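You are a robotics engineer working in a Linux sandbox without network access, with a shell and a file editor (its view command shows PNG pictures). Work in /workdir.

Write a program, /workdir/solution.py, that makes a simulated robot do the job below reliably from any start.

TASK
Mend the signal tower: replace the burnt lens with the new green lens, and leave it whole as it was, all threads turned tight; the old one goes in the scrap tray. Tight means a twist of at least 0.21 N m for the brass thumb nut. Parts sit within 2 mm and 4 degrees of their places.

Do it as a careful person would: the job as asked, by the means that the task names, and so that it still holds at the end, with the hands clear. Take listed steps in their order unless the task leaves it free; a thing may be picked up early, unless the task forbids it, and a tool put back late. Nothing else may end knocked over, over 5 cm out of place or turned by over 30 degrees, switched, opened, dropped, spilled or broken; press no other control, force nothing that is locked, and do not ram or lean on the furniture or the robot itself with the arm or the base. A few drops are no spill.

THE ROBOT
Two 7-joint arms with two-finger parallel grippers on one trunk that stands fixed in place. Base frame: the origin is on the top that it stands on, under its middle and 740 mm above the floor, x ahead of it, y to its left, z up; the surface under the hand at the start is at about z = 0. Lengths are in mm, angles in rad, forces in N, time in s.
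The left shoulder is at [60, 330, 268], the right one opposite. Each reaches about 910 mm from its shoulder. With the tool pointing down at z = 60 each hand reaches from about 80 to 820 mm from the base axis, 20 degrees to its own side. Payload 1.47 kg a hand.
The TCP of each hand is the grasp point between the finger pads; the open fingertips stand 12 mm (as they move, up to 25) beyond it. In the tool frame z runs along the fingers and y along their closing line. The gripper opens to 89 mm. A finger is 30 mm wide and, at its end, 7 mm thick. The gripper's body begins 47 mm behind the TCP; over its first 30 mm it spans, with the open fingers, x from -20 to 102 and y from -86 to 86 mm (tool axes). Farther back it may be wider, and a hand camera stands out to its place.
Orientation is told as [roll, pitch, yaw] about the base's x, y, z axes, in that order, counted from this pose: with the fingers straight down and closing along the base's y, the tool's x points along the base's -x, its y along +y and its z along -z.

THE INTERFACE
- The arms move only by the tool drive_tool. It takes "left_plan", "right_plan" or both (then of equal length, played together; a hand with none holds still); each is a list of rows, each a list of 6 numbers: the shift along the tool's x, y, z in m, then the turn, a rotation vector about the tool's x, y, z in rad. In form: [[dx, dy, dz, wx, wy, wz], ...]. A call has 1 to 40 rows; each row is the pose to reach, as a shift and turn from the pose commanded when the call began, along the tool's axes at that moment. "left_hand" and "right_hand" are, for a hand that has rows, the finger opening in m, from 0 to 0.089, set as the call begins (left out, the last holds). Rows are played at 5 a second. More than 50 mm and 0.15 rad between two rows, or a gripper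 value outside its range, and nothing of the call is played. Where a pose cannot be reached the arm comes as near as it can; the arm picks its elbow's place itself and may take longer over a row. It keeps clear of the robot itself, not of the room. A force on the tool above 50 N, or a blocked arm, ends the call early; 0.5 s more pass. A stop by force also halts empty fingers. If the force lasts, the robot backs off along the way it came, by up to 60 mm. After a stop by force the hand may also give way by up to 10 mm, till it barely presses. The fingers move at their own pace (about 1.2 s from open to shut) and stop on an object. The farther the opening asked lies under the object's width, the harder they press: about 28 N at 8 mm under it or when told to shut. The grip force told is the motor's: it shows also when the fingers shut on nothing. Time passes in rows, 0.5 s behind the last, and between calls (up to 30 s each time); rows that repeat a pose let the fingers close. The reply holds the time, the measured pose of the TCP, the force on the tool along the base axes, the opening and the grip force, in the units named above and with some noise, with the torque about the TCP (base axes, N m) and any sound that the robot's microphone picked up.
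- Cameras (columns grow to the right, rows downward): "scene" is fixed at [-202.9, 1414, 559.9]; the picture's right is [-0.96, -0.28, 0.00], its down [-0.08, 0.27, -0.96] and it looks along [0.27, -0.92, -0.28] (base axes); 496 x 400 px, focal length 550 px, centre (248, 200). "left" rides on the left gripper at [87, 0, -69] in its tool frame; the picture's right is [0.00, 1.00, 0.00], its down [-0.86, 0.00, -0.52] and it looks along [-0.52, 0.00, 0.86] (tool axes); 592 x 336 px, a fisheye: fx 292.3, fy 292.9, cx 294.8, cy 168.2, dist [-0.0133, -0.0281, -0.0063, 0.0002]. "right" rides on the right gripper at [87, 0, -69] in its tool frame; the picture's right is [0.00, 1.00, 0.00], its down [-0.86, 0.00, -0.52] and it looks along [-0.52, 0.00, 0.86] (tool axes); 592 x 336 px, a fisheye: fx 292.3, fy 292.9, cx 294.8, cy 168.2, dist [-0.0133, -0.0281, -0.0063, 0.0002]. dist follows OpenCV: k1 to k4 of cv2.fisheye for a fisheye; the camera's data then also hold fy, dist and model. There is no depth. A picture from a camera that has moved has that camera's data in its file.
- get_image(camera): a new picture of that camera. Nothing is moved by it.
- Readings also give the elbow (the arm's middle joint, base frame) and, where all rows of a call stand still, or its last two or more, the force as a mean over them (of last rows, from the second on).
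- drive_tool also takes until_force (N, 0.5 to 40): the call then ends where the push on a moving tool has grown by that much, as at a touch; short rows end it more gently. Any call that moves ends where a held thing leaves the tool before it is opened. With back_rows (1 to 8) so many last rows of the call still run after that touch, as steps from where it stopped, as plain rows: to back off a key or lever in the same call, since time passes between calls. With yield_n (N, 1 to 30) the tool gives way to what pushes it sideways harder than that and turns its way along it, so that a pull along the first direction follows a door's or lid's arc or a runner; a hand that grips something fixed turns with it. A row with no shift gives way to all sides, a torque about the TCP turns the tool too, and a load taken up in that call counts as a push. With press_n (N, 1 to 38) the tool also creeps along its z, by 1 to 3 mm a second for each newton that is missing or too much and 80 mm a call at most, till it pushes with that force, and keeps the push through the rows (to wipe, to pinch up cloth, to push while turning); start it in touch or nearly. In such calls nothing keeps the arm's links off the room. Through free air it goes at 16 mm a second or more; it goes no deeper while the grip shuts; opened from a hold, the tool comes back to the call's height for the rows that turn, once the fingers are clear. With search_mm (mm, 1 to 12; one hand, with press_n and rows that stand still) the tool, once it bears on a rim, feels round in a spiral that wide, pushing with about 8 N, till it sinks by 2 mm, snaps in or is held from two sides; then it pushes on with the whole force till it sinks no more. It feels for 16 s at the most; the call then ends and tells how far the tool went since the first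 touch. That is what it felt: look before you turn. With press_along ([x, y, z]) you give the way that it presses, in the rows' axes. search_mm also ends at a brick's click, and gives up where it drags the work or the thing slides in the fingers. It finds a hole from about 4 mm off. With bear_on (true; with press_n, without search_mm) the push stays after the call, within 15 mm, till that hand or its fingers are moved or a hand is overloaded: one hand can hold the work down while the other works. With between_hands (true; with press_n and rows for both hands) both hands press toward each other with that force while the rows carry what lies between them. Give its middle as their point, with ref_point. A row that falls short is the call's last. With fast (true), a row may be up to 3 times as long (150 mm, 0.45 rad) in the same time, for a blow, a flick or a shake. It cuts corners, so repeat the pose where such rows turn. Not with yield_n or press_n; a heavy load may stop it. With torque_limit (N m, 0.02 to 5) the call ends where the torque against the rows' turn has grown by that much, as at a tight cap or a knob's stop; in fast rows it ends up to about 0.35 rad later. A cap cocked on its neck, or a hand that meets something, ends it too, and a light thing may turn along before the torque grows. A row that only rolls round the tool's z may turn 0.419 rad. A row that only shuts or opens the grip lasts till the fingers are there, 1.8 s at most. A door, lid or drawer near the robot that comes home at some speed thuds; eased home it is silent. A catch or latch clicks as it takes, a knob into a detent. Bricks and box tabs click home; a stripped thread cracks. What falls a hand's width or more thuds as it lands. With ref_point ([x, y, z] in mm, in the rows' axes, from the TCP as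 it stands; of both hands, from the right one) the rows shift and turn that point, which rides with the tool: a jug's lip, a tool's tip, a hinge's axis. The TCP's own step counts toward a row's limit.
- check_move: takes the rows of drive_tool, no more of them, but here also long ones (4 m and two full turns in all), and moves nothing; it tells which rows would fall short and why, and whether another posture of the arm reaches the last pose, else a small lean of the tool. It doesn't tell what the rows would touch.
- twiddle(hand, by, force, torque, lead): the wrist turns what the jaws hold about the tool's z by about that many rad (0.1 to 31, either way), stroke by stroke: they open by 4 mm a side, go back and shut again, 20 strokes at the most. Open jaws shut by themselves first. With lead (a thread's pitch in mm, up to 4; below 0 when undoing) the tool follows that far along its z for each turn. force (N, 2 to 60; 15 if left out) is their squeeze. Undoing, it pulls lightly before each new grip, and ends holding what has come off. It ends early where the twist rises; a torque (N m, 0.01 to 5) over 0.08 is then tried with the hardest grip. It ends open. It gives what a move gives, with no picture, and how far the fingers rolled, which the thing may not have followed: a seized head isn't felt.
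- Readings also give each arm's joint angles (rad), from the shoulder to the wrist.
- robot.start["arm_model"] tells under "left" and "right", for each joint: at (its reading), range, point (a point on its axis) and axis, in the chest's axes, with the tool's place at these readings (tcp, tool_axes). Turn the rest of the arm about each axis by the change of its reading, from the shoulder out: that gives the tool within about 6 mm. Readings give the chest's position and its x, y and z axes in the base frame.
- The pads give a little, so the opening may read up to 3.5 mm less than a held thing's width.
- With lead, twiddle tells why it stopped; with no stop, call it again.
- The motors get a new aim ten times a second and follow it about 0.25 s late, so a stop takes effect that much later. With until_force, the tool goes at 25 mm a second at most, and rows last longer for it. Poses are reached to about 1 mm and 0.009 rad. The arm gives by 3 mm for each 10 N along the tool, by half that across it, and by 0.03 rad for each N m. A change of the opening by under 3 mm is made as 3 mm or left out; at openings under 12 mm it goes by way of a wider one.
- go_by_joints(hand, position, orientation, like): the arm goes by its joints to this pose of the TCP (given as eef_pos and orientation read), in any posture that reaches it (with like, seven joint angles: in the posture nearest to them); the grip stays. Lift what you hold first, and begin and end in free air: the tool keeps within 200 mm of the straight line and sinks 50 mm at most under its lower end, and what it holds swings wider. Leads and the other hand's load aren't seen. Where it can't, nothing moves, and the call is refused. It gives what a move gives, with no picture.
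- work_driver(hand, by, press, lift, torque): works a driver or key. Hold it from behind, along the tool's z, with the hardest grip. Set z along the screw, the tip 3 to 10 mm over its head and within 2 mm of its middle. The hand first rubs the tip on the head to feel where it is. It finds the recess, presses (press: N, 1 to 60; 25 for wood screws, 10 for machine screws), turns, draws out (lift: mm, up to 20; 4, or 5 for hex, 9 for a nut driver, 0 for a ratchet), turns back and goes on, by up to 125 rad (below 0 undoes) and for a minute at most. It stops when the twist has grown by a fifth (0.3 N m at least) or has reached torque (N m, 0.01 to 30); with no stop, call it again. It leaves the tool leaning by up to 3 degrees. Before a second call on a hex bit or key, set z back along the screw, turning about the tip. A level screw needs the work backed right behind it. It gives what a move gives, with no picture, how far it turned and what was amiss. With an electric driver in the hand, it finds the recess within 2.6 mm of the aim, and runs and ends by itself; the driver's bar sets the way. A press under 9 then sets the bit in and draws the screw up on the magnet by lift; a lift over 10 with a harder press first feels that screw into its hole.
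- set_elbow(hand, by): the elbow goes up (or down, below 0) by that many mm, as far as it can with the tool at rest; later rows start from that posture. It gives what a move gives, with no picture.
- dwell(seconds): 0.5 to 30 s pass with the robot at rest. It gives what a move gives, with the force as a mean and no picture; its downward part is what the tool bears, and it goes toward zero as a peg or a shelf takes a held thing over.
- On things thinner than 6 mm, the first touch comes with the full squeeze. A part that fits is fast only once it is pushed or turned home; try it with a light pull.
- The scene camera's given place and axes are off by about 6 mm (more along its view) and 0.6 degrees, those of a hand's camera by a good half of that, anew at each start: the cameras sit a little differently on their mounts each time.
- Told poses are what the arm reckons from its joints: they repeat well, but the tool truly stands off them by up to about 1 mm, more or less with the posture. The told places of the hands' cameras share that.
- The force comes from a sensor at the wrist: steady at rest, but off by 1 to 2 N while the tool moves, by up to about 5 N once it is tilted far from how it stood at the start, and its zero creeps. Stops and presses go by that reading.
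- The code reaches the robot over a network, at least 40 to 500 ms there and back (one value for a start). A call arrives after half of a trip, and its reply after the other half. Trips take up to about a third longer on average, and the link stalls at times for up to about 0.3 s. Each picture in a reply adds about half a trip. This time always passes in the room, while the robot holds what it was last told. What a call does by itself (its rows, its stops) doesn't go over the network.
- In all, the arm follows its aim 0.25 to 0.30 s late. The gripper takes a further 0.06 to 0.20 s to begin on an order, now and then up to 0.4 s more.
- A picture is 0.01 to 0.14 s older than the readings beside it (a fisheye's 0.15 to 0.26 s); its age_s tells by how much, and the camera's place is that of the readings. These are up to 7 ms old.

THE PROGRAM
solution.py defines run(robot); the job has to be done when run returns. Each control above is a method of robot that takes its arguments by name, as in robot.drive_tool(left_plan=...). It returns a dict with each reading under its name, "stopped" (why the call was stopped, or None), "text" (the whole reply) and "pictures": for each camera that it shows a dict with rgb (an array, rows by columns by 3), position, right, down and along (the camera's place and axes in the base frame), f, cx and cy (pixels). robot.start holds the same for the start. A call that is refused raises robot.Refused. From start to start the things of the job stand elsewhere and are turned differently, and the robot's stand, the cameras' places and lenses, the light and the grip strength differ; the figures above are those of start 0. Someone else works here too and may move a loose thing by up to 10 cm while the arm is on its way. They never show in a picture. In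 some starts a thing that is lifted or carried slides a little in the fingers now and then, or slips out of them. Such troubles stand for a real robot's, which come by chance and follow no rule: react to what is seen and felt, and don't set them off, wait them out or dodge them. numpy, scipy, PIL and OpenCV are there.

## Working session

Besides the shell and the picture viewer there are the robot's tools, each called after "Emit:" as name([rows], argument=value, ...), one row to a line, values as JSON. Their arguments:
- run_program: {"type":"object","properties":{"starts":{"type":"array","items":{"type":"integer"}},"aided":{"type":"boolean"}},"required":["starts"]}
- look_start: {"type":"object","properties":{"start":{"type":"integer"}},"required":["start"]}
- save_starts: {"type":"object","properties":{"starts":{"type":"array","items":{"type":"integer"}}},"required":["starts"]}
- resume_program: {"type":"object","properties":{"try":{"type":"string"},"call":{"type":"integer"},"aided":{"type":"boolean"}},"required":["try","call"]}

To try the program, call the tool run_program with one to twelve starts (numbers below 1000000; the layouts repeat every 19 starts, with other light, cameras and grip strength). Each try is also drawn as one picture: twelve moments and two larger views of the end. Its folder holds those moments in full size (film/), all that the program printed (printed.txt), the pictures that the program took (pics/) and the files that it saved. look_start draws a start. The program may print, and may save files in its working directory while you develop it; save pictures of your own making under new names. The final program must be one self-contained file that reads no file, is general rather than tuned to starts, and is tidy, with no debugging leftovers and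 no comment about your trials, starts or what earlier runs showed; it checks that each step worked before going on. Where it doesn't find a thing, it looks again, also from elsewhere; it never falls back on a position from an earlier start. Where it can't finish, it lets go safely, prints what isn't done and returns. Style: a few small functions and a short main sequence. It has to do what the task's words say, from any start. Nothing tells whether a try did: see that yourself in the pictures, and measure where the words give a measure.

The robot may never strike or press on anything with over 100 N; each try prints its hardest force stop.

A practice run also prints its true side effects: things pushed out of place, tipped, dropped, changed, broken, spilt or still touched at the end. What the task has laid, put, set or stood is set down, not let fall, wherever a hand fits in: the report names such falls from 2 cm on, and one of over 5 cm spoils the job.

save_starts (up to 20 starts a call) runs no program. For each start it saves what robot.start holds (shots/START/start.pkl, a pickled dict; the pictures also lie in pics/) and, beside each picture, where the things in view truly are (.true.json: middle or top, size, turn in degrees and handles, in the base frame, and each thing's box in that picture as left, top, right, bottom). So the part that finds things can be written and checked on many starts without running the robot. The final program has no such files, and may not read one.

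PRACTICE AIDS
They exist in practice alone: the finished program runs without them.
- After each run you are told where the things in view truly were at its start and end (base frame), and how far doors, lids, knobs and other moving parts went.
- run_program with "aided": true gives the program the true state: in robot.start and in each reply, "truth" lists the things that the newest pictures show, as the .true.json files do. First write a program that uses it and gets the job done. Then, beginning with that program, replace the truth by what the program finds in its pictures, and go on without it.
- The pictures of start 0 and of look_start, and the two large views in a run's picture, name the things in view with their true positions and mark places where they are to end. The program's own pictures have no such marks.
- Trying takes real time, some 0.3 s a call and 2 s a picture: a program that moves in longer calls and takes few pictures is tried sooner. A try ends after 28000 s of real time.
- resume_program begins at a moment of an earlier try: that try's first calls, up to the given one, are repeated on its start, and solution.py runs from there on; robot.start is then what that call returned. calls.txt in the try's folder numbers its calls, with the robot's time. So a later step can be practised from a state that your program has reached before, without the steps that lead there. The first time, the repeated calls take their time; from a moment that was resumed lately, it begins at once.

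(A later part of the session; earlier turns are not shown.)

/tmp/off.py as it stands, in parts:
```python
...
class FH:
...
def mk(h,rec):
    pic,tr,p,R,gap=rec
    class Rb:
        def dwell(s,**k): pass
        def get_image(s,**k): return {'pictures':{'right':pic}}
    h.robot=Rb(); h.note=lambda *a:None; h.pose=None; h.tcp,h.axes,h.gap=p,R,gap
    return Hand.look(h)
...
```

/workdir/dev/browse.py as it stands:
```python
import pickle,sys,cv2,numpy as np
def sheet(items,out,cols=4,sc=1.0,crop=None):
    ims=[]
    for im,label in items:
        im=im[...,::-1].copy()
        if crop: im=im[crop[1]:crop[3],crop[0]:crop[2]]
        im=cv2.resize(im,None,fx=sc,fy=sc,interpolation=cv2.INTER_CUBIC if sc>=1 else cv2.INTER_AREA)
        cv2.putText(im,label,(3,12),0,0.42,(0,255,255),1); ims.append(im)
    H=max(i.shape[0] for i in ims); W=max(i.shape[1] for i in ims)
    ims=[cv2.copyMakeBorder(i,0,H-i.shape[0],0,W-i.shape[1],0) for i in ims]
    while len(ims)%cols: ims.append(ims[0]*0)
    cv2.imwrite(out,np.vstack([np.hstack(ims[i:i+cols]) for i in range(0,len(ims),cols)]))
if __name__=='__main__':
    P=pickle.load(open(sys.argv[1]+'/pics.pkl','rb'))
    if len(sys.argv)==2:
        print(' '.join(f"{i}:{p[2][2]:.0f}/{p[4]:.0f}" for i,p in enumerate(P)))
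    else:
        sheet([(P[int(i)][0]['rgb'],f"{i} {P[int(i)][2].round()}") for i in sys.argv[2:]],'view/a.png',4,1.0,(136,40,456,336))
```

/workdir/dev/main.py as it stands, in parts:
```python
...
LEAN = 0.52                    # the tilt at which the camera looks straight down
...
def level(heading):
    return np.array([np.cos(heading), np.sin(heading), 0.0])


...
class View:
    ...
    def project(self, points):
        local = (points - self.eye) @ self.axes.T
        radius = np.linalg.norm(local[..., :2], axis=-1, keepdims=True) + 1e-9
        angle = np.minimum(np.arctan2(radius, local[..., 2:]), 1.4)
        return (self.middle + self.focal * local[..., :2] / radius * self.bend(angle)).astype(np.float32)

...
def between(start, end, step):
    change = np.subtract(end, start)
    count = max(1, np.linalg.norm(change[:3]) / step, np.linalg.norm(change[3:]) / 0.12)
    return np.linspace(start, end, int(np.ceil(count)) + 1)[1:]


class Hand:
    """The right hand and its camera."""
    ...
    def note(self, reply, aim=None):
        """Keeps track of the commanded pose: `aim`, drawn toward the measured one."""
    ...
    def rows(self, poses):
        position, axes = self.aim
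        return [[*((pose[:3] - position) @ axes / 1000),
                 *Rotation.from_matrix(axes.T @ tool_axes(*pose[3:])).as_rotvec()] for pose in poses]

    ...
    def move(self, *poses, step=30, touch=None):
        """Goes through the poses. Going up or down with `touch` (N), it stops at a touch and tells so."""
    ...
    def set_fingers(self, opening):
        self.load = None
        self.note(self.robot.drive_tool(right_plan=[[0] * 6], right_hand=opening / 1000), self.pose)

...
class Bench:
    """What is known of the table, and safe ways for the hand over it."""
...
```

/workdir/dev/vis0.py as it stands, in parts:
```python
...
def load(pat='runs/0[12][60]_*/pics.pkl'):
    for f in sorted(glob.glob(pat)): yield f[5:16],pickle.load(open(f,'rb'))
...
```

```bash
cd /workdir; awk '/== pick burnt/,0' runs/024_start76/log.txt | cut -c1-230 | head -24; echo; awk '/== screw_on/,0' runs/024_start79/log.txt | grep -v "drive plan=1[23] |" | grep -v "strokes\|rolled" | cut -c1-200 | head -50
```

```text
== pick burnt lens
#175 drive plan=14 | [188.4 146.1 218. ] [ 0.01  0.52 -0.98] F [0.4, -0.2, 0.3] gap 68.0 q [-0.6  0.3  1.9  2.3  0.2  0.6 -1.1] t 425.9
#176 drive plan=1 hand=0.066 | [188.2 146.2 217.9] [ 0.01  0.52 -0.98] F [-0.2, -0.1, 0.5] gap 64.8 q [-0.6  0.3  1.9  2.3  0.2  0.6 -1.1] t 427.2
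#177 drive plan=1 | [188.9 146.4 217.8] [ 0.    0.52 -0.98] F [-0.3, -0.1, 0.7] gap 64.8 q [-0.6  0.3  1.8  2.3  0.2  0.6 -1.1] t 428.0
#178 drive plan=29 until_force=6 | [186.7 146.4 106.1] [-0.    0.52 -0.97] F [-0.3, -0.2, 0.3] gap 64.8 q [-0.1  0.4  1.3  2.4  0.1  0.3 -1.2] t 433.4
     | stops so far: 1, the hardest at 50 N
     | stopped in row 25 (right hand): the force on the tool passed its limit at 50 N (the readings are from after the stop); the commanded pose is now the measured one
EVENT pick burnt lens stopped in row 25 (right hand): the force on the tool passed its limit at 50 N (the readings are from after the stop); the commanded pose is now the measured one
#179 drive plan=1 hand=0.066 | [187.1 146.4 106.3] [-0.    0.52 -0.97] F [0.0, 0.0, 0.3] gap 64.8 q [-0.1  0.4  1.3  2.4  0.1  0.3 -1.2] t 434.3
== locate burnt lens
== survey 
#181 drive plan=22 | [ 299.9 -150.2  399.9] [-0.    0.52 -1.2 ] F [0.1, 0.1, 0.4] gap 64.8 q [-1.6  1.   2.4  2.2 -0.2  1.5 -0.9] t 439.3
#183 pic 24
#185 drive plan=12 | [289.9 110.1 400.4] [ 0.    0.52 -1.2 ] F [0.3, -0.2, 0.5] gap 64.8 q [-1.1  0.4  2.2  1.9  0.1  1.1 -0.9] t 443.6
#187 pic 25
#189 drive plan=8 | [150.7  29.7 399.8] [ 0.01  0.52 -0.6 ] F [0.3, -0.1, 0.4] gap 64.8 q [-1.1  0.7  2.4  2.1  0.   1.3 -1.1] t 447.2
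#191 pic 26
#193 drive plan=8 | [ 200.1 -130.2  400.3] [-0.    0.52 -0.3 ] F [0.1, -0.1, 0.8] gap 64.8 q [-1.2  1.   2.4  2.1 -0.1  1.8 -1.4] t 450.8
#195 pic 27
SEE tray None [ 276.52 -137.24] [274.0, -138.0, 18.0]
SEE cand burnt lens [array([188., 178.]), array([186., 139.]), array([394.,  32.])]
#197 drive plan=18 | [187.7 178.7 216.2] [ 0.  -0.  -0.4] F [0.2, 0.3, 0.6] gap 64.8 q [-0.8 -0.4  2.   1.8  0.4  1.2 -1.7] t 459.1
#199 pic 28
#201 drive plan=13 | [188.  177.7 215.2] [ 0.   0.  -1.8] F [0.3, 0.3, 0.6] gap 64.8 q [-0.7 -0.6  1.7  1.8  0.7  1.3 -0.5] t 463.7

== screw_on nut
== mount nut
#281 drive plan=16 | [186.5  -0.2 242.3] [-0.01  0.   -0.98] F [-0.2, -0.6, -0.3] gap 28.0 q [ 0.8 -0.4  0.4  2.4  0.2  1.2 -1.1] t 767.3
#282 drive plan=16 until_force=4 | [186.7   0.2 200.7] [-0.01  0.   -0.98] F [-0.5, -0.8, 0.8] gap 28.0 q [ 0.8 -0.4  0.4  2.5  0.2  1.  -1.1] t 771.5
     | stopped in row 16 (right hand): TOUCH; the commanded pose now lies on the row's line, as far along as the tool got
#283 drive plan=3 press_n=8 search_mm=5 | [186.5  -2.  197.2] [-0.    0.   -0.98] F [-0.5, -0.6, 0.6] gap 28.0 q [ 0.8 -0.4  0.4  2.5  0.2  1.  -1.1] t 777.8
     | the right tool went since the first touch: [-0.1, -2.2, -3.4]
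     | stopped in row 3 (right hand): it sank and bears again, or is held from two sides; the commanded pose is now the measured one
#284 drive plan=1 until_force=4 | [186.5  -2.  197.2] [-0.    0.   -0.98] F [-0.3, -0.7, 0.4] gap 28.0 q [ 0.8 -0.4  0.4  2.5  0.2  1.  -1.1] t 779.4
     | stopped in row 1 (right hand): TOUCH; the commanded pose now lies on the row's line, as far along as the tool got
#285 drive plan=1 hand=0.046 | [186.5  -2.  197.2] [-0.    0.   -0.98] F [-0.2, -0.6, 0.2] gap 45.6 q [ 0.8 -0.4  0.4  2.5  0.2  1.  -1.1] t 780.9
#286 drive plan=2 | [185.5  -0.4 198.2] [-0.    0.   -0.98] F [-0.2, -0.7, 0.1] gap 45.6 q [ 0.8 -0.4  0.4  2.5  0.2  1.  -1.1] t 782.3
#288 pic 36
SEE rod nut 1.6 was 1.9 q 0.71 [185.0, 0.0, 179.0]
#289 drive plan=5 | [186.1  -0.1 198.4] [-0.   -0.01 -0.5 ] F [-0.3, -0.6, -0.3] gap 45.6 q [ 0.9 -0.4  0.3  2.5  0.1  1.  -1.5] t 786.7
#290 twidd by=2.9 force=30 lead=1 torque=0.35 | [185.6  -0.4 198.2] [0.   0.   2.88] F [-0.2, -0.6, 0.0] gap 41.6 q [ 0.4 -0.5  0.7  2.5  0.4  1.1  1.2] t 795.8
#293 twidd by=2.9 force=30 lead=1 torque=0.35 | [185.8  -0.5 197.2] [ 0.   -0.    2.88] F [0.0, -0.4, 0.2] gap 41.6 q [ 0.4 -0.5  0.7  2.5  0.4  1.1  1.2] t 811.8
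#296 twidd by=2.9 force=30 lead=1 torque=0.35 | [186.2  -0.7 198. ] [-0.   -0.    2.88] F [-0.1, -0.4, 0.0] gap 41.6 q [ 0.4 -0.5  0.7  2.5  0.4  1.1  1.2] t 827.9
#299 twidd by=2.9 force=30 lead=1 torque=0.35 | [186.   -0.8 196. ] [ 0.   -0.    2.88] F [0.0, -0.5, 0.2] gap 41.6 q [ 0.4 -0.5  0.7  2.5  0.4  1.1  1.2] t 844.0
#302 twidd by=2.9 force=30 lead=1 torque=0.35 | [185.7  -0.6 196.3] [ 0.   -0.    2.88] F [0.0, -0.6, 0.2] gap 41.6 q [ 0.4 -0.5  0.7  2.5  0.4  1.1  1.2] t 860.1
#305 twidd by=2.9 force=30 lead=1 torque=0.35 | [185.5  -0.5 195. ] [ 0.   -0.    2.88] F [0.0, -0.5, 0.0] gap 41.6 q [ 0.4 -0.5  0.7  2.5  0.3  1.1  1.2] t 876.3
#308 twidd by=2.9 force=30 lead=1 torque=0.35 | [185.7  -0.6 195.6] [0.   0.   2.88] F [0.2, -0.6, 0.2] gap 41.6 q [ 0.4 -0.5  0.7  2.5  0.3  1.1  1.2] t 892.3
#311 twidd by=2.9 force=30 lead=1 torque=0.35 | [186.1  -0.9 195.1] [ 0.   -0.    2.88] F [0.1, -0.5, 0.2] gap 41.6 q [ 0.5 -0.5  0.7  2.5  0.3  1.1  1.2] t 908.4
#314 twidd by=2.9 force=30 lead=1 torque=0.35 | [185.9  -0.6 194. ] [-0.   -0.    2.89] F [0.0, -0.7, 0.2] gap 41.6 q [ 0.5 -0.5  0.7  2.5  0.3  1.1  1.2] t 924.3
#317 twidd by=2.9 force=30 lead=1 torque=0.35 | [186.4  -0.8 194.4] [ 0.   -0.    2.88] F [0.0, -0.5, 0.2] gap 41.6 q [ 0.5 -0.5  0.7  2.5  0.3  1.1  1.2] t 940.5
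#320 twidd by=2.9 force=30 lead=1 torque=0.35 | [185.5  -0.7 193. ] [0.   0.   2.88] F [0.0, -0.5, 0.2] gap 41.2 q [ 0.5 -0.5  0.7  2.5  0.3  1.   1.2] t 956.5
#323 twidd by=2.9 force=30 lead=1 torque=0.35 | [185.3  -0.6 193.6] [-0.    0.    2.89] F [0.0, -0.6, 0.3] gap 41.6 q [ 0.5 -0.5  0.7  2.5  0.3  1.   1.2] t 972.6
#326 twidd by=2.9 force=30 lead=1 torque=0.35 | [186.   -0.7 192.3] [ 0.   -0.01  2.88] F [-0.1, -0.6, 0.1] gap 41.6 q [ 0.5 -0.5  0.7  2.5  0.3  1.   1.2] t 988.6
#329 twidd by=2.9 force=30 lead=1 torque=0.35 | [185.2   0.2 191.7] [ 0.  -0.  -1.2] F [0.1, -0.7, 0.3] gap 42.4 q [ 0.8 -0.4  0.3  2.5  0.1  1.  -0.9] t 1012.6
     | stopped: the twist at the wrist rose to the torque asked for
#330 drive plan=6 | [185.3  -0.6 192.9] [-0.   0.  -0.5] F [0.3, -0.2, 0.2] gap 42.4 q [ 1.  -0.4  0.2  2.5  0.1  1.  -1.5] t 1014.8
#331 twidd by=2.9 force=30 lead=1 torque=0.35 | [184.1  -1.4 192.4] [0.   0.   2.89] F [0.0, -0.6, 0.1] gap 42.4 q [ 0.5 -0.5  0.7  2.5  0.3  1.   1.2] t 1025.8
#334 twidd by=2.9 force=30 lead=1 torque=0.35 | [184.6  -0.7 191.3] [ 0.    0.   -2.73] F [0.1, -0.5, 0.3] gap 41.6 q [ 0.6 -0.4  0.6  2.5  0.3  1.   0.6] t 1053.9
#335 drive plan=19 | [185.7   0.1 192.9] [ 0.  -0.  -0.5] F [0.0, -0.4, 0.3] gap 41.6 q [ 0.9 -0.4  0.2  2.5  0.1  1.  -1.5] t 1058.8
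#336 twidd by=2.9 force=30 lead=1 torque=0.35 | [185.   -1.7 192.4] [-0.01 -0.    2.83] F [-0.1, -0.5, 0.2] gap 42.4 q [ 0.4 -0.5  0.7  2.5  0.4  1.   1.2] t 1077.8
#339 twidd by=2.9 force=30 lead=1 torque=0.35 | [186.2  -0.9 192.8] [-0.   -0.    2.88] F [0.0, -0.6, 0.4] gap 41.6 q [ 0.4 -0.5  0.7  2.5  0.3  1.   1.2] t 1095.0
#342 twidd by=2.9 force=30 lead=1 torque=0.35 | [185.5  -0.6 192.4] [-0.    0.   -2.71] F [-0.1, -0.6, 0.6] gap 41.6 q [ 0.6 -0.4  0.6  2.5  0.3  1.   0.5] t 1122.2
#343 drive plan=19 | [185.3  -0.2 192.7] [-0.01 -0.   -0.49] F [-0.1, -0.7, 0.4] gap 41.6 q [ 0.9 -0.4  0.2  2.5  0.1  1.  -1.5] t 1126.9
#344 twidd by=2.9 force=30 lead=1 torque=0.35 | [185.5  -0.6 191.2] [ 0.    0.   -0.83] F [0.0, -0.8, 0.4] gap 41.2 q [ 0.9 -0.4  0.3  2.5  0.1  1.  -1.2] t 1142.6
     | stopped: the twist at the wrist rose to the torque asked for
#345 drive plan=3 | [185.3  -0.5 193.1] [ 0.    0.   -0.49] F [-0.2, -0.8, 0.5] gap 41.2 q [ 0.9 -0.4  0.2  2.5  0.1  1.  -1.5] t 1144.2
#346 twidd by=2.9 force=30 lead=1 torque=0.35 | [184.4  -1.2 191.4] [ 0.   -0.    2.83] F [0.0, -0.7, 0.4] gap 41.6 q [ 0.4 -0.5  0.7  2.5  0.4  1.1  1.2] t 1162.6
#349 twidd by=2.9 force=30 lead=1 torque=0.35 | [185.9  -0.6 192.8] [0.   0.   2.88] F [0.0, -0.6, 0.4] gap 42.0 q [ 0.4 -0.5  0.7  2.5  0.3  1.   1.2] t 1180.2
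#352 twidd by=2.9 force=30 lead=1 torque=0.35 | [185.3   0.  192.8] [0.   0.   2.88] F [-0.3, -0.4, 0.4] gap 42.4 q [ 0.4 -0.5  0.7  2.5  0.3  1.   1.2] t 1197.4
#355 twidd by=2.9 force=30 lead=1 torque=0.35 | [186.3  -1.  192.3] [-0.   -0.    2.88] F [-0.3, -0.4, 0.3] gap 41.6 q [ 0.4 -0.5  0.7  2.5  0.3  1.   1.2] t 1215.1
#358 twidd by=2.9 force=30 lead=1 torque=0.35 | [188.3  -0.6 192.7] [ 0.   -0.    2.88] F [-0.3, -0.4, 0.3] gap 42.4 q [ 0.4 -0.5  0.7  2.5  0.3  1.   1.2] t 1233.6
#361 twidd by=2.9 force=30 lead=1 torque=0.35 | [185.   -0.4 192.4] [-0.    0.    2.88] F [-0.3, -0.7, 0.2] gap 41.6 q [ 0.5 -0.5  0.7  2.5  0.3  1.   1.2] t 1251.4
EVENT screw_on nut its thread does not take
#362 drive plan=1 hand=0.066 | [185.   -0.4 192.4] [-0.    0.    2.88] F [-0.3, -0.6, 0.2] gap 65.7 q [ 0.5 -0.5  0.7  2.5  0.3  1.   1.2] t 1252.9
== locate nut
```

```bash
cd /workdir; awk '/^#329/,/^#349/' runs/024_start79/log.txt | grep -v " drive " | cut -c1-170 | tr '\n' ' ' | sed 's/#/\n#/g; s/  */ /g'; echo; for s in 80 81 82 83 89 90 91 92 94; do echo "$s: $(awk '/== screw_on/,0' runs/024_start$s/log.txt | grep -E 'twidd|torque asked|too hard|EVENT screw' | sed -E 's/.*twidd.* t ([0-9]+).*/./; s/.*torque asked.*/T/; s/.*too hard.*/H/; s/EVENT.*/X/' | tr -d '\n')"; done; grep -h "^     |" runs/024_*/log.txt | sed 's/[-0-9.]\+/N/g' | sort | uniq -c | sort -rn | cut -c1-220
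```

```text
#329 twidd by=2.9 force=30 lead=1 torque=0.35 | [185.2 0.2 191.7] [ 0. -0. -1.2] F [0.1, -0.7, 0.3] gap 42.4 q [ 0.8 -0.4 0.3 2.5 0.1 1. -0.9] t 1012.6 | fingers rolled: 1.239 | strokes: 2 | stopped: the twist at the wrist rose to the torque asked for 
#331 twidd by=2.9 force=30 lead=1 torque=0.35 | [184.1 -1.4 192.4] [0. 0. 2.89] F [0.0, -0.6, 0.1] gap 42.4 q [ 0.5 -0.5 0.7 2.5 0.3 1. 1.2] t 1025.8 | fingers rolled: 2.897 | strokes: 2 
#334 twidd by=2.9 force=30 lead=1 torque=0.35 | [184.6 -0.7 191.3] [ 0. 0. -2.73] F [0.1, -0.5, 0.3] gap 41.6 q [ 0.6 -0.4 0.6 2.5 0.3 1. 0.6] t 1053.9 | fingers rolled: 2.897 | strokes: 3 
#336 twidd by=2.9 force=30 lead=1 torque=0.35 | [185. -1.7 192.4] [-0.01 -0. 2.83] F [-0.1, -0.5, 0.2] gap 42.4 q [ 0.4 -0.5 0.7 2.5 0.4 1. 1.2] t 1077.8 | fingers rolled: 2.897 | strokes: 3 
#339 twidd by=2.9 force=30 lead=1 torque=0.35 | [186.2 -0.9 192.8] [-0. -0. 2.88] F [0.0, -0.6, 0.4] gap 41.6 q [ 0.4 -0.5 0.7 2.5 0.3 1. 1.2] t 1095.0 | fingers rolled: 2.897 | strokes: 2 
#342 twidd by=2.9 force=30 lead=1 torque=0.35 | [185.5 -0.6 192.4] [-0. 0. -2.71] F [-0.1, -0.6, 0.6] gap 41.6 q [ 0.6 -0.4 0.6 2.5 0.3 1. 0.5] t 1122.2 | fingers rolled: 2.897 | strokes: 3 
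#344 twidd by=2.9 force=30 lead=1 torque=0.35 | [185.5 -0.6 191.2] [ 0. 0. -0.83] F [0.0, -0.8, 0.4] gap 41.2 q [ 0.9 -0.4 0.3 2.5 0.1 1. -1.2] t 1142.6 | fingers rolled: 1.012 | strokes: 2 | stopped: the twist at the wrist rose to the torque asked for 
#346 twidd by=2.9 force=30 lead=1 torque=0.35 | [184.4 -1.2 191.4] [ 0. -0. 2.83] F [0.0, -0.7, 0.4] gap 41.6 q [ 0.4 -0.5 0.7 2.5 0.4 1.1 1.2] t 1162.6 | fingers rolled: 2.897 | strokes: 3 
#349 twidd by=2.9 force=30 lead=1 torque=0.35 | [185.9 -0.6 192.8] [0. 0. 2.88] F [0.0, -0.6, 0.4] gap 42.0 q [ 0.4 -0.5 0.7 2.5 0.3 1. 1.2] t 1180.2 
80: ...............T...T.....T.T
81: ..............T......T....T.T
82: ........................X
83: ................T.T
89: ........................X........................X........................X........................X
90: ..............T....T...T.T
91: ........................X
92: ..............T.T
94: ..............T.....T.T
    462      | strokes: N
    462      | fingers rolled: N
    138      | stopped in row N (right hand): TOUCH; the commanded pose now lies on the row's line, as far along as the tool got
     21      | stopped: the twist at the wrist rose to the torque asked for
     15      | the right tool went since the first touch: [N, N, N]
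     11      | stopped: it has come off its thread and is still held
     10      | stopped in row N (right hand): it sank and bears again, or is held from two sides; the commanded pose is now the measured one
      9      | stopped in row N (right hand): the held thing left the tool; the commanded pose is now the measured one
      1      | the right wrist leant on something, up to N N
      1      | stops so far: N, the hardest at N N
      1      | stopped in row N (right hand): the force on the tool passed its limit at N N (the readings are from after the stop); the commanded pose is now the measured one
```

```bash
cd /workdir; grep -E "^==|drive|go_by" runs/024_start76/log.txt | sed -E 's/^(#[0-9]+).*\| (\[[^]]*\]) (\[[^]]*\]).* q (\[[^]]*\]).*/\1 \2 \3 \4/' | awk 'NR%4==0 || /^==/' | cut -c1-120 | head -50; ls runs/024_start76/film
```

```text
== survey 
#4 [ 300.5 -149.3  400.1] [-0.01  0.52 -1.2 ] [ 0.2 -0.6  0.   2.2  0.5  1.7 -1.7]
#20 [185.9 152.4 229. ] [-0.    0.53 -0.4 ] [ 0.6  0.1  0.5  2.   0.5  1.2 -1.9]
#36 [187.5 151.7 230.1] [ 0.   0.  -1.9] [ 0.5  0.1  0.9  1.9 -0.1  1.1  0.2]
== locate green lens
== survey 
#44 [ 300.3 -150.2  399.9] [ 0.    0.52 -1.2 ] [-0.  -0.6  0.2  2.2  0.6  1.7 -1.8]
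#60 [ 60.4 109.9 155. ] [-0.01 -0.   -0.4 ] [-0.1 -0.5  1.5  2.2  0.6  1.  -1.6]
== unscrew nut
#69 [186.  150.8 216.4] [0.   0.   2.89] [-0.6 -0.7  1.6  1.9  0.7  1.3  1. ]
#76 [185.  150.4 193.5] [ 0. -0. -2.] [-0.6 -0.5  1.8  2.   0.5  1.1 -0.2]
#82 [184.4 151.1 194.1] [-0.    0.   -2.01] [-0.6 -0.5  1.8  2.   0.5  1.1 -0.2]
#88 [184.9 150.6 195.6] [ 0.  0. -2.] [-0.6 -0.5  1.7  2.   0.5  1.1 -0.2]
#94 [185.4 150.7 196.3] [ 0.   -0.   -2.01] [-0.6 -0.5  1.7  2.   0.5  1.2 -0.2]
#100 [185.1 150.6 197.8] [ 0.  0. -2.] [-0.6 -0.5  1.7  2.   0.5  1.1 -0.2]
#106 [185.  150.5 198.7] [ 0.  0. -2.] [-0.6 -0.5  1.7  2.   0.5  1.1 -0.2]
#112 [184.7 151.4 199.3] [ 0.    0.   -2.01] [-0.6 -0.5  1.7  2.   0.5  1.2 -0.2]
== set_aside nut
#117 [201.3   9.6  87.3] [ 0.    0.01 -0.78] [-0.8  0.2  1.9  2.6 -0.4  0.7 -0.9]
== pick cover
#127 [185.9 150.3 176.3] [-0.   -0.   -0.98] [-0.8 -0.3  2.   2.   0.3  1.  -1.1]
== set_aside cover
#133 [290.5  54.9  99.2] [ 0.    0.   -1.37] [-0.9 -0.3  2.   2.3  0.4  0.8 -1.1]
#137 [289.6  54.2  88.6] [ 0.    0.   -1.37] [-1.  -0.4  2.   2.3  0.5  0.8 -1.1]
== pick red lens
#143 [188.8 146.4 218.1] [ 0.    0.52 -0.98] [-0.6  0.4  1.8  2.3  0.1  0.6 -1. ]
== set_aside red lens
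#153 [334.9 125.4  34.7] [ 0.    0.52 -1.57] [ 0.2  0.5  0.7  2.4  0.  -0.  -0.8]
== pick orange lens
#159 [188.2 146.  217.6] [ 0.    0.52 -0.98] [-0.6  0.3  1.8  2.3  0.1  0.6 -1.1]
#165 [188.  146.4 224.8] [-0.    0.52 -0.98] [-0.6  0.3  1.9  2.3  0.2  0.6 -1.1]
== set_aside orange lens
#169 [383.1  51.4  34.1] [-0.    0.52 -0.78] [-0.3  0.8  1.   2.1 -0.2  0.7 -1.6]
== pick burnt lens
#175 [188.4 146.1 218. ] [ 0.01  0.52 -0.98] [-0.6  0.3  1.9  2.3  0.2  0.6 -1.1]
#179 [187.1 146.4 106.3] [-0.    0.52 -0.97] [-0.1  0.4  1.3  2.4  0.1  0.3 -1.2]
== locate burnt lens
== survey 
#185 [289.9 110.1 400.4] [ 0.    0.52 -1.2 ] [-1.1  0.4  2.2  1.9  0.1  1.1 -0.9]
#201 [188.  177.7 215.2] [ 0.   0.  -1.8] [-0.7 -0.6  1.7  1.8  0.7  1.3 -0.5]
#211 [185.8 138.6 216.4] [ 0.   0.  -1.8] [-0.5 -0.5  1.6  2.   0.5  1.2 -0.4]
#221 [393.9  32.3 130.3] [ 0.   0.  -1.8] [-1.2 -0.5  1.9  2.1  0.6  1.  -1. ]
#234 [186.  150.1 216.1] [-0.01  0.   -1.8 ] [ 0.4  0.2  1.   2.  -0.2  1.1  0.1]
#247 [408.1  47.3 130.2] [ 0.   0.  -0.4] [ 0.1  0.3  0.8  2.  -0.3  0.9 -1.7]
#257 [193.8 151.5 216.1] [ 0.   -0.   -0.39] [ 0.5  0.2  0.8  1.9 -0.1  1.1 -1.3]
== withdraw 
#265 [194.5 152.4 215.7] [ 0.   -0.    3.09] [ 0.7  0.1  0.6  1.9 -0.1  1.1  1.4]
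00_0s.png
01_22s.png
02_40s.png
03_63s.png
04_98s.png
05_122s.png
06_186s.png
07_238s.png
08_308s.png
09_387s.png
10_459s.png
11_562s.png
```

```bash
cd /workdir; grep -B2 "leant" runs/024_*/log.txt | cut -c1-260; for s in 82 91 89; do awk '/== screw_on/,/EVENT screw/' runs/024_start$s/log.txt | grep twidd | head -24| sed -E 's/^(#[0-9]+).*\| (\[[^]]*\]) (\[[^]]*\]).* gap ([0-9.]+).* t ([0-9.]+)/\1 \5/' | awk '{printf "%s:%.0f ",$1,$2-t; t=$2}'; echo; done; cat dev/kin.py | head -40
```

```text
runs/024_start90/log.txt-#196 CHECK 22 right hand would fall short: row 2, 3, 4, 5, 6, 7, 8, 9, 10, 11, 12, 13, 14, 15, 16, 17, 18, 19, 20, 21, 22 (row 2: joint 4 at its end (1 is at the shoulder); short by 8.0 mm and 0.035 rad; another posture of the arm reac
runs/024_start90/log.txt-#198 drive plan=17 | [191.1 197.4 219.5] [ 0.    0.53 -0.59] F [-0.2, -0.3, -0.7] gap 68.0 q [-1.4 -0.2  2.5  1.9  0.8  1.1 -1.8] t 601.1
runs/024_start90/log.txt:     | the right wrist leant on something, up to 5 N
#302:771 #305:15 #308:15 #311:15 #314:15 #317:15 #320:15 #323:15 #326:15 #329:15 #332:15 #335:15 #338:15 #341:17 #344:16 #347:16 #350:16 #353:16 #356:16 #359:16 #362:16 #365:16 #368:16 #371:16 
#278:730 #281:16 #284:16 #287:16 #290:16 #293:16 #296:16 #299:16 #302:16 #305:16 #308:16 #311:16 #314:16 #317:18 #320:18 #323:18 #326:18 #329:18 #332:18 #335:18 #338:18 #341:17 #344:17 #347:17 
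#316:691 #319:15 #322:15 #325:15 #328:15 #331:15 #334:15 #337:15 #340:15 #343:15 #346:16 #349:15 #352:15 #355:15 #358:15 #361:15 #364:15 #367:15 #370:15 #373:15 #376:15 #379:15 #382:15 #385:15 
import numpy as np, pickle
from scipy.spatial.transform import Rotation as Rot
from scipy.optimize import least_squares
M = pickle.load(open('/workdir/shots/0/start.pkl','rb'))['arm_model']
R0 = np.diag([-1., 1, -1])
def rot(r=0,p=0,y=0): return Rot.from_euler('xyz', [r,p,y]).as_matrix() @ R0
def fk(h,q):
    m=M[h]; R=np.eye(3); t=np.zeros(3); pts=[]
    for i in range(7):
        p=np.array(m['point'][i]); a=np.array(m['axis'][i]); a=a/np.linalg.norm(a)
        pts.append(R@p+t+[0,0,268])
        Ri=Rot.from_rotvec(a*(q[i]-m['at'][i])).as_matrix()
        t=t+R@(p-Ri@p); R=R@Ri
    return R@np.array(m['tcp'])+t+[0,0,268], R@np.array(m['tool_axes']).T, np.array(pts)
def ik(h,p,R,q0,w=0.002):
    lo,hi=np.array(M[h]['range']).T
    def f(q):
        P,Q,_=fk(h,q)
        return np.r_[(P-p)/100,Rot.from_matrix(R.T@Q).as_rotvec(),w*(q-q0)]
    s=least_squares(f,np.clip(q0,lo+1e-3,hi-1e-3),bounds=(lo,hi))
    return s.x, np.linalg.norm(s.fun[:6])
if __name__=='__main__':
    np.set_printoptions(precision=2,suppress=True)
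    print(fk('left',[0.019, -1.651, 0.696, 2.569, 0.813, 2.072, 1.997]))
    print(fk('right',[0]*7)); print(fk('left',[0]*7))
```

```bash
cd /workdir; cat > dev/probe_torque.py <<'EOF'
def probe(robot):
    b=Bench(Hand(robot)); h=b.hand; T=h.tcp[:2].copy()
    def show(tag):
        o=robot._r.dwell(seconds=0.5); print(tag,'yaw %.3f'%o['right_orientation'][2],'Tz %.3f'%o['right_torque'][2],'grip',o['right_finger_force'],'gap',o['right_finger_gap'],end=' ')
    def nut():
        o=robot._r.get_image(camera='right'); print([ (t['centre'][2],t['yaw']) for t in o['truth'] if 'nut' in t['name']])
    h.move(np.r_[T,193,-0.5,0]); show('open'); nut()
    h.set_fingers(0); show('shut'); print()
    for k in range(12):
        h.move(np.r_[T,193,-0.5-0.06*(k+1),0]); show(str(k)); nut() if k%3==2 else print()
    h.set_fingers(44); show('open'); nut()
    for tq in (0.22,0.26,0.3):
        h.move(np.r_[T,193,-0.5,0])
        h.note(robot.twiddle(hand='right',by=1.5,force=30,lead=1,torque=tq)); print(tq,h.reply['stopped'],h.reply['text'].split('\n')[-3:]); nut()
EOF
cat dev/main.py dev/trace.py dev/probe_torque.py > solution.py
```

```text
(no output)
```

Emit:
resume_program(try="024_start82", call=338, aided=true)

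```text
start 82: the program ran to its end; ended at 1033 s after 46 calls; force stops 0; side effects: none; picture: runs/025_start82/film.png
truly, at the start (base frame, mm): green lens middle [177.0, -246.0, 20.0], turned 12.0 degrees; orange lens middle [185.0, 0.0, 96.0], turned -90.0 degrees; red lens middle [185.0, 0.0, 132.0], turned -90.0 degrees; grey tower cover middle [185.0, 0.0, 157.0], turned -90.0 degrees; brass thumb nut middle [185.0, 0.0, 173.0], turned -90.0 degrees; burnt lens middle [185.0, 0.0, 60.0], turned -90.0 degrees; scrap tray top [293.0, -157.0, 4.0], turned -101.0 degrees; scrap tray middle [293.0, -157.0, 18.0], turned -101.0 degrees
truly, at the end (base frame, mm): green lens middle [185.0, 1.0, 60.0], turned -44.0 degrees; orange lens middle [185.0, 0.0, 96.0], turned -90.0 degrees; red lens middle [185.0, 0.0, 132.0], turned -92.0 degrees; grey tower cover middle [186.0, 0.0, 157.0], turned -91.0 degrees; brass thumb nut middle [185.0, 0.0, 173.0], turned 27.0 degrees; burnt lens middle [295.0, -154.0, 24.0], turned -79.0 degrees; scrap tray top [293.0, -157.0, 4.0], turned -101.0 degrees; scrap tray middle [293.0, -157.0, 18.0], turned -101.0 degrees; leaflet middle [318.0, 322.0, 133.0], turned -107.0 degrees
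open yaw -0.503 Tz -0.010 grip 0.1 gap 42.0 [(173.0, 49.0)]
shut yaw -0.503 Tz -0.010 grip 20.1 gap 27.2 
0 yaw -0.560 Tz 0.050 grip 20.2 gap 27.2 
1 yaw -0.620 Tz 0.070 grip 19.9 gap 27.2 
2 yaw -0.681 Tz 0.070 grip 19.8 gap 27.2 [(173.0, 39.0)]
3 yaw -0.740 Tz 0.120 grip 19.9 gap 27.7 
4 yaw -0.801 Tz 0.100 grip 20.2 gap 27.7 
5 yaw -0.867 Tz 0.160 grip 20.1 gap 27.7 [(173.0, 32.0)]
6 yaw -0.921 Tz 0.100 grip 19.5 gap 28.0 
7 yaw -0.982 Tz 0.040 grip 20.1 gap 28.0 
8 yaw -1.040 Tz 0.060 grip 19.9 gap 28.0 [(173.0, 32.0)]
9 yaw -1.101 Tz 0.060 grip 20.0 gap 28.0 
10 yaw -1.166 Tz 0.010 grip 19.1 gap 27.7 
11 yaw -1.218 Tz 0.080 grip 19.8 gap 27.2 [(173.0, 32.0)]
open yaw -1.218 Tz -0.010 grip 0.1 gap 43.7 [(173.0, 32.0)]
0.22 the twist at the wrist rose to the torque asked for ['fingers rolled: 0.297', 'strokes: 2', 'stopped: the twist at the wrist rose to the torque asked for']
[(173.0, 29.0)]
0.26 the twist at the wrist rose to the torque asked for ['fingers rolled: 0.733', 'strokes: 2', 'stopped: the twist at the wrist rose to the torque asked for']
[(173.0, 28.0)]
0.3 None ['head pan, tilt: [-0.557, 1.201]', 'fingers rolled: 1.501', 'strokes: 2']
[(173.0, 27.0)]
```

```bash
cd /workdir; grep -E "^(SEE|EVENT|==)" runs/024_start89/log.txt | grep -i nut | cut -c1-170; grep -A12 "== mount nut" runs/024_start89/log.txt | cut -c1-150 | grep -v "strokes\|rolled" | tail -22
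```

```text
== unscrew nut
SEE rod nut 1.0 was 99 q 0.66 [185.0, 100.0, 173.0]
== set_aside nut
EVENT set_aside nut it slipped out of the fingers
== locate nut
SEE cand nut [array([302., 178.])]
SEE study nut True [305.5  180.75   7.5 ] [0. 0. 1.] q 0.64 err [ 0.5   1.75 -0.5 ] tilt 180
== pick nut
SEE confirm nut [305.25 181.     7.5 ] [0. 0. 1.] moved 0.4 q 0.7 err [ 0.25  2.   -0.5 ] tilt 180
== set_aside nut
SEE confirm nut [321.07 145.24   7.55] [0. 0. 1.] moved 1.2 q 0.73 err [ 1.07  1.24 -0.45] tilt 180
== pick nut
SEE confirm nut [320.69 145.49   7.55] [0. 0. 1.] moved 0.5 q 0.7 err [ 0.69  1.49 -0.45] tilt 180
== screw_on nut
== mount nut
SEE rod nut -9.1 was 1.0 q 0.63 [185.0, 100.0, 174.0]
EVENT screw_on nut its thread does not take
== locate nut
SEE rod nut -9.9 was 1.0 q 0.7 [184.0, 100.0, 174.0]
== pick nut
== screw_on nut
== mount nut
SEE rod nut -9.6 was 1.0 q 0.65 [185.0, 101.0, 174.0]
EVENT screw_on nut its thread does not take
== locate nut
SEE rod nut -9.6 was 1.0 q 0.66 [185.0, 100.0, 174.0]
== pick nut
== screw_on nut
== mount nut
SEE rod nut -8.0 was 1.0 q 0.6 [185.0, 100.0, 174.0]
EVENT screw_on nut its thread does not take
== locate nut
SEE rod nut -9.5 was 1.0 q 0.63 [185.0, 100.0, 174.0]
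== pick nut
== screw_on nut
== mount nut
SEE rod nut -8.9 was 1.0 q 0.62 [185.0, 101.0, 174.0]
EVENT screw_on nut its thread does not take
== locate nut
SEE rod nut -10.2 was 1.0 q 0.67 [185.0, 101.0, 174.0]
SEE cand nut [array([195., 210.]), array([140.,  82.]), array([214., 126.])]
SEE study nut False None [0. 0. 1.] q -1.0 
SEE study nut False None [0. 0. 1.] q 0.0 
SEE study nut False None [0. 0. 1.] q 0.0 
SEE cand nut [array([199.,  73.])]
SEE study nut False None [0. 0. 1.] q 0.23 
SEE cand nut []
SEE cand nut [array([230.,  61.])]
SEE study nut False None [0. 0. 1.] q 0.1 
EVENT locate nut the nut was not found
     | stopped in row 15 (right hand): TOUCH; the commanded pose now lies on the row's line, as far along as the tool got
#491 drive plan=3 press_n=8 search_mm=5 | [186.1  99.9 197.8] [-0.02  0.01 -2.55] F [-0.3, 1.7, 2.0] gap 27.6 q [ 0.6 -0.1  0.6  2.2  0.1  1.   0.7] t
     | the right tool went since the first touch: [0.1, -1.5, -0.3]
     | stopped in row 3 (right hand): it sank and bears again, or is held from two sides; the commanded pose is now the measured one
#492 drive plan=1 until_force=4 | [185.8 100.9 197.8] [ 0.    0.01 -2.55] F [-0.8, 0.2, 4.9] gap 27.6 q [ 0.6 -0.1  0.6  2.2  0.   1.   0.7] t 1459.8
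#493 drive plan=1 hand=0.046 | [185.9 100.8 197.8] [ 0.01  0.01 -2.55] F [-0.4, 0.9, 1.7] gap 45.6 q [ 0.6 -0.   0.6  2.2  0.   1.   0.7] t 1461.5
#494 drive plan=2 | [185.9 100.6 197.3] [ 0.    0.   -2.56] F [0.1, 0.7, 1.2] gap 45.6 q [ 0.6 -0.   0.6  2.2  0.   1.   0.7] t 1462.5
#496 pic 47
SEE rod nut -8.0 was 1.0 q 0.6 [185.0, 100.0, 174.0]
#497 drive plan=18 | [185.7 101.2 197.6] [ 0.  -0.  -0.5] F [0.2, 0.6, 1.3] gap 45.6 q [ 0.7 -0.   0.6  2.2  0.   1.  -1.4] t 1468.2
--
== mount nut
#581 drive plan=3 | [185.4 101.6 243.1] [ 0.   -0.01 -2.55] F [-0.2, 1.5, 0.9] gap 27.6 q [ 0.6 -0.1  0.6  2.1  0.1  1.1  0.6] t 1846.9
#582 drive plan=16 until_force=4 | [185.2 101.1 198.7] [ 0.    0.   -2.55] F [0.1, 1.2, 2.0] gap 27.6 q [ 0.6 -0.   0.7  2.2  0.   1.   0.7] t 1851.0
     | stopped in row 16 (right hand): TOUCH; the commanded pose now lies on the row's line, as far along as the tool got
#583 drive plan=1 hand=0.046 | [185.2 101.1 198.6] [-0.    0.   -2.55] F [-0.1, 1.5, 1.8] gap 45.6 q [ 0.6 -0.   0.7  2.2  0.   1.   0.7] t 1852.2
#584 drive plan=2 | [185.2 101.2 198.7] [-0.    0.   -2.55] F [0.0, 1.6, 1.5] gap 45.6 q [ 0.6 -0.   0.7  2.2  0.   1.   0.7] t 1853.3
#586 pic 49
SEE rod nut -8.9 was 1.0 q 0.62 [185.0, 101.0, 174.0]
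#587 drive plan=18 | [186.  101.4 198.3] [-0.01  0.   -0.51] F [-0.1, 1.7, 1.6] gap 45.6 q [ 0.7 -0.   0.6  2.2  0.   1.  -1.4] t 1859.0
#588 twidd by=2.9 force=30 lead=1 torque=0.35 | [185.2 101.4 198.2] [ 0.   -0.    2.88] F [0.4, 1.6, 1.6] gap 41.6 q [ 0.6 -0.   0.7  2.2  0.   1.   1
#589 drive plan=13 | [185.4 101.5 197.7] [ 0.01 -0.   -1.89] F [-0.1, 1.5, 1.3] gap 41.6 q [ 0.6 -0.   0.6  2.2  0.   1.   0. ] t 1871.1
```

```bash
cd /workdir; python3 - <<'EOF'
import pickle,sys,glob
sys.path.insert(0,'/tmp')
from off import *
from browse import sheet
it=[]
for d in ['runs/024_start89','runs/024_start80']:
    P=pickle.load(open(d+'/pics.pkl','rb')); h=FH()
    n=0
    for i,r in enumerate(P):
        t=r[1].get('brass thumb nut')
        if t is None: continue
        c=np.array(t['centre']); dist=np.linalg.norm(c-r[2])
        if dist<135 and np.linalg.norm((c-r[2])[:2])<20 and n<(10 if '89' in d else 6) and (i>14):
            v=mk(h,r); u=v.project(c).astype(int); k=int(7000/np.linalg.norm(c-v.eye))
            im=r[0]['rgb'][max(0,u[1]-k):u[1]+k,u[0]-k:u[0]+k]
            it.append((cv2.resize(im,(300,300),interpolation=cv2.INTER_CUBIC),f"{d[-2:]}:{i} z{c[2]} tilt{t['tilt']}")); n+=1
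sheet(it,'view/a.png',4,1.0)
EOF
```

```text
(no output)
```

View /workdir/view/a.png

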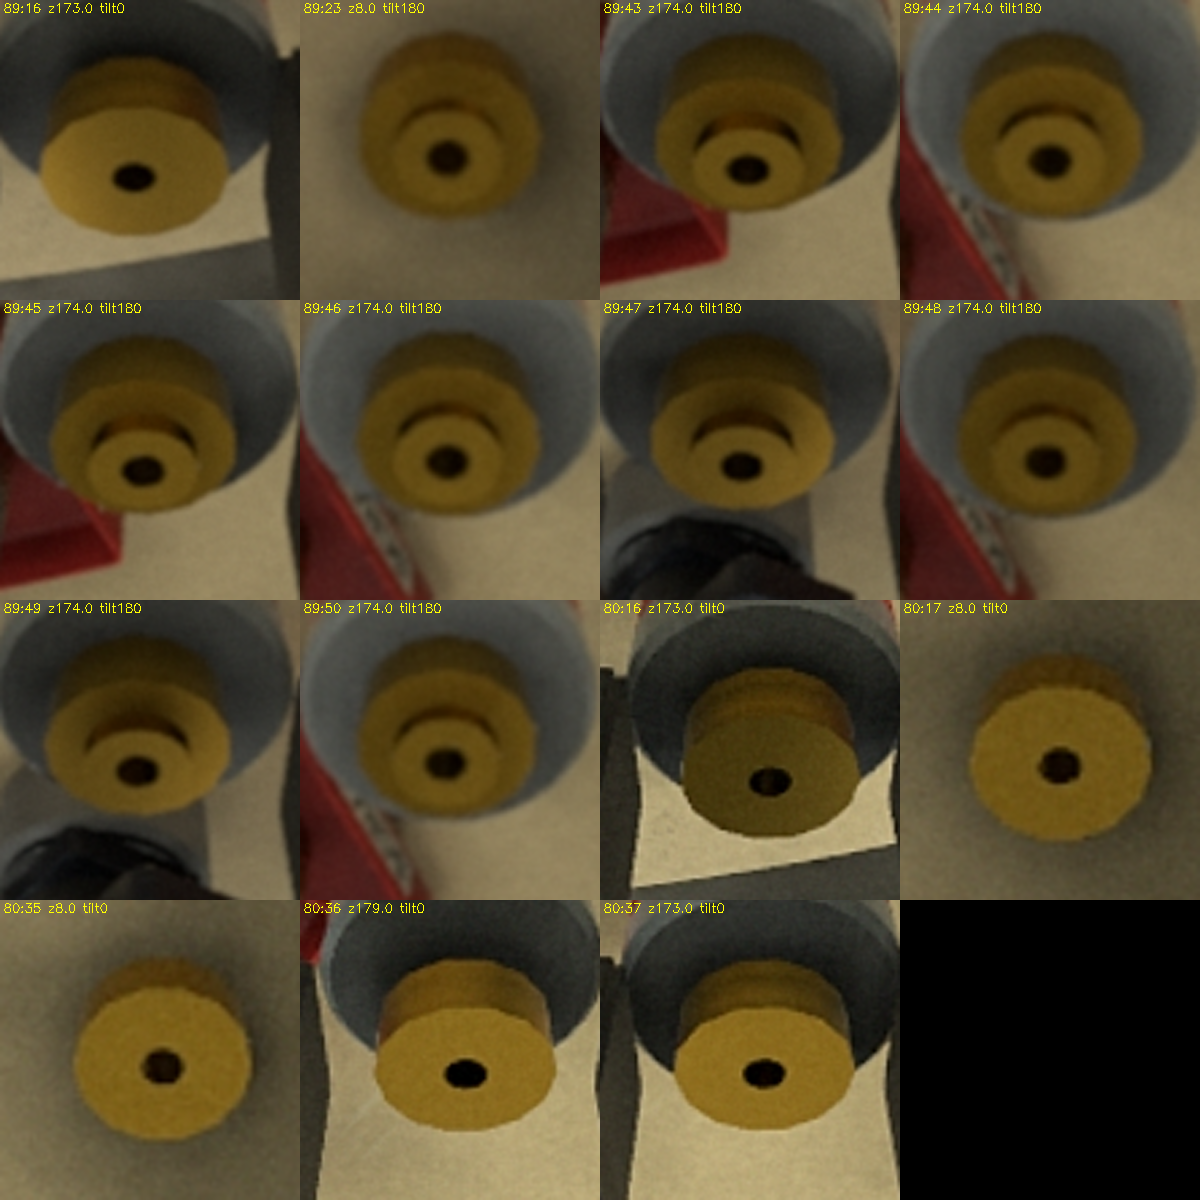

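```bash
cd /workdir; cat > dev/probe_palm.py <<'EOF'
def probe(robot):
    b=Bench(Hand(robot)); h=b.hand; T=np.array([185,150.]); yaw=-0.98; e=level(yaw)
    h.move(np.r_[T,240,yaw,LEAN])
    for tilt in (0.52,0.62):
        h.move(np.r_[T,240,yaw,tilt]); s='tilt %.2f: '%tilt
        mid=np.r_[T+e[:2]*(8 if tilt==.52 else 5)]
        h.move(np.r_[mid,240,yaw,tilt])
        for z in (125,112,100,88,75):
            if h.move(np.r_[mid,z,yaw,tilt],step=2,touch=5): s+='| stop at %.0f'%h.tcp[2]; break
            s+='| z%d'%z
            for d in (-14,14):
                goal=np.r_[mid+e[:2]*d,z,yaw,tilt]
                o=robot.drive_tool(right_plan=h.rows(between(h.pose,goal,0.8)),until_force=3); h.note(o)
                s+=' %.1f%s'%((h.tcp[:2]-T)@e[:2],'*' if o['stopped'] else '')
                h.move(np.r_[mid,z,yaw,tilt],step=3)
        h.move(np.r_[mid,240,yaw,tilt],step=10); print(s)
EOF
cat dev/main.py dev/trace.py dev/probe_palm.py > solution.py
cat > /tmp/nutfit.py <<'EOF'
import sys; sys.path.insert(0,'/tmp')
from off import *
P=pickle.load(open('runs/024_start89/pics.pkl','rb')); h=FH(); h.camera_shift=pickle.load(open('runs/024_start89/bench.pkl','rb'))['shift']
from browse import sheet
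it=[]
for i in (43,45,16):
    v=mk(h,P[i]); c=np.array([185,100.5,173.5]); u=v.project(c); k=50
    im=cv2.resize(P[i][0]['rgb'][int(u[1])-k:int(u[1])+k,int(u[0])-k:int(u[0])+k],None,fx=4,fy=4,interpolation=cv2.INTER_CUBIC)
    im=np.clip(im*1.6,0,255).astype(np.uint8)
    s=1 if i==16 else -1
    for r,z in ((13.8,7.5),(13.8,-3.5),(8,-3.5),(8,-7.5),(3.2,s*7.5)):
        pts=c+np.array([[r*np.cos(a),r*np.sin(a),s*z if r>4 else 7.5] for a in np.linspace(0,6.28,40)])
        for p in (v.project(pts)-(u.astype(int)-k)+0.5)*4: cv2.circle(im,(int(p[0]),int(p[1])),1,(0,255,255),-1)
    it.append((im,str(i)))
sheet(it,'view/a.png',3,1)
EOF
python3 /tmp/nutfit.py
```

```text
(no output)
```

Emit:
resume_program(try="024_start76", call=177, aided=true)

```text
start 76: the program ran to its end; ended at 579 s after 59 calls; force stops 0; side effects: none; picture: runs/026_start76/film.png
truly, at the start (base frame, mm): green lens middle [60.0, 106.0, 20.0], turned -24.0 degrees; orange lens middle [185.0, 150.0, 96.0], turned -90.0 degrees; red lens middle [185.0, 150.0, 132.0], turned -90.0 degrees; grey tower cover middle [185.0, 150.0, 157.0], turned -90.0 degrees; brass thumb nut middle [185.0, 150.0, 173.0], turned -90.0 degrees; burnt lens middle [185.0, 150.0, 60.0], turned -90.0 degrees; scrap tray top [274.0, -138.0, 4.0], turned -106.0 degrees; leaflet middle [425.0, 445.0, 133.0], turned -89.0 degrees; scrap tray middle [274.0, -138.0, 18.0], turned -106.0 degrees
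truly, at the end (base frame, mm): green lens middle [60.0, 106.0, 20.0], turned -24.0 degrees; orange lens middle [379.0, 55.0, 20.0], turned -79.0 degrees; red lens middle [335.0, 130.0, 20.0], turned -124.0 degrees; grey tower cover middle [290.0, 55.0, 9.0], turned -113.0 degrees; brass thumb nut middle [201.0, 9.0, 8.0], turned 58.0 degrees; burnt lens middle [185.0, 150.0, 60.0], turned -90.0 degrees; scrap tray top [274.0, -138.0, 4.0], turned -106.0 degrees; scrap tray middle [274.0, -138.0, 18.0], turned -106.0 degrees; leaflet middle [425.0, 445.0, 133.0], turned -89.0 degrees
tilt 0.52: | z125 -5.5 21.5| z112 3.7* 21.1| z100 4.0* 21.6| z88 4.4* 21.7| z75 3.9* 22.3
tilt 0.62: | z125 -8.4 18.3| z112 -1.4* 18.5| z100 -1.4* 19.3| z88 -1.5* 19.0| z75 -1.4* 18.6
```

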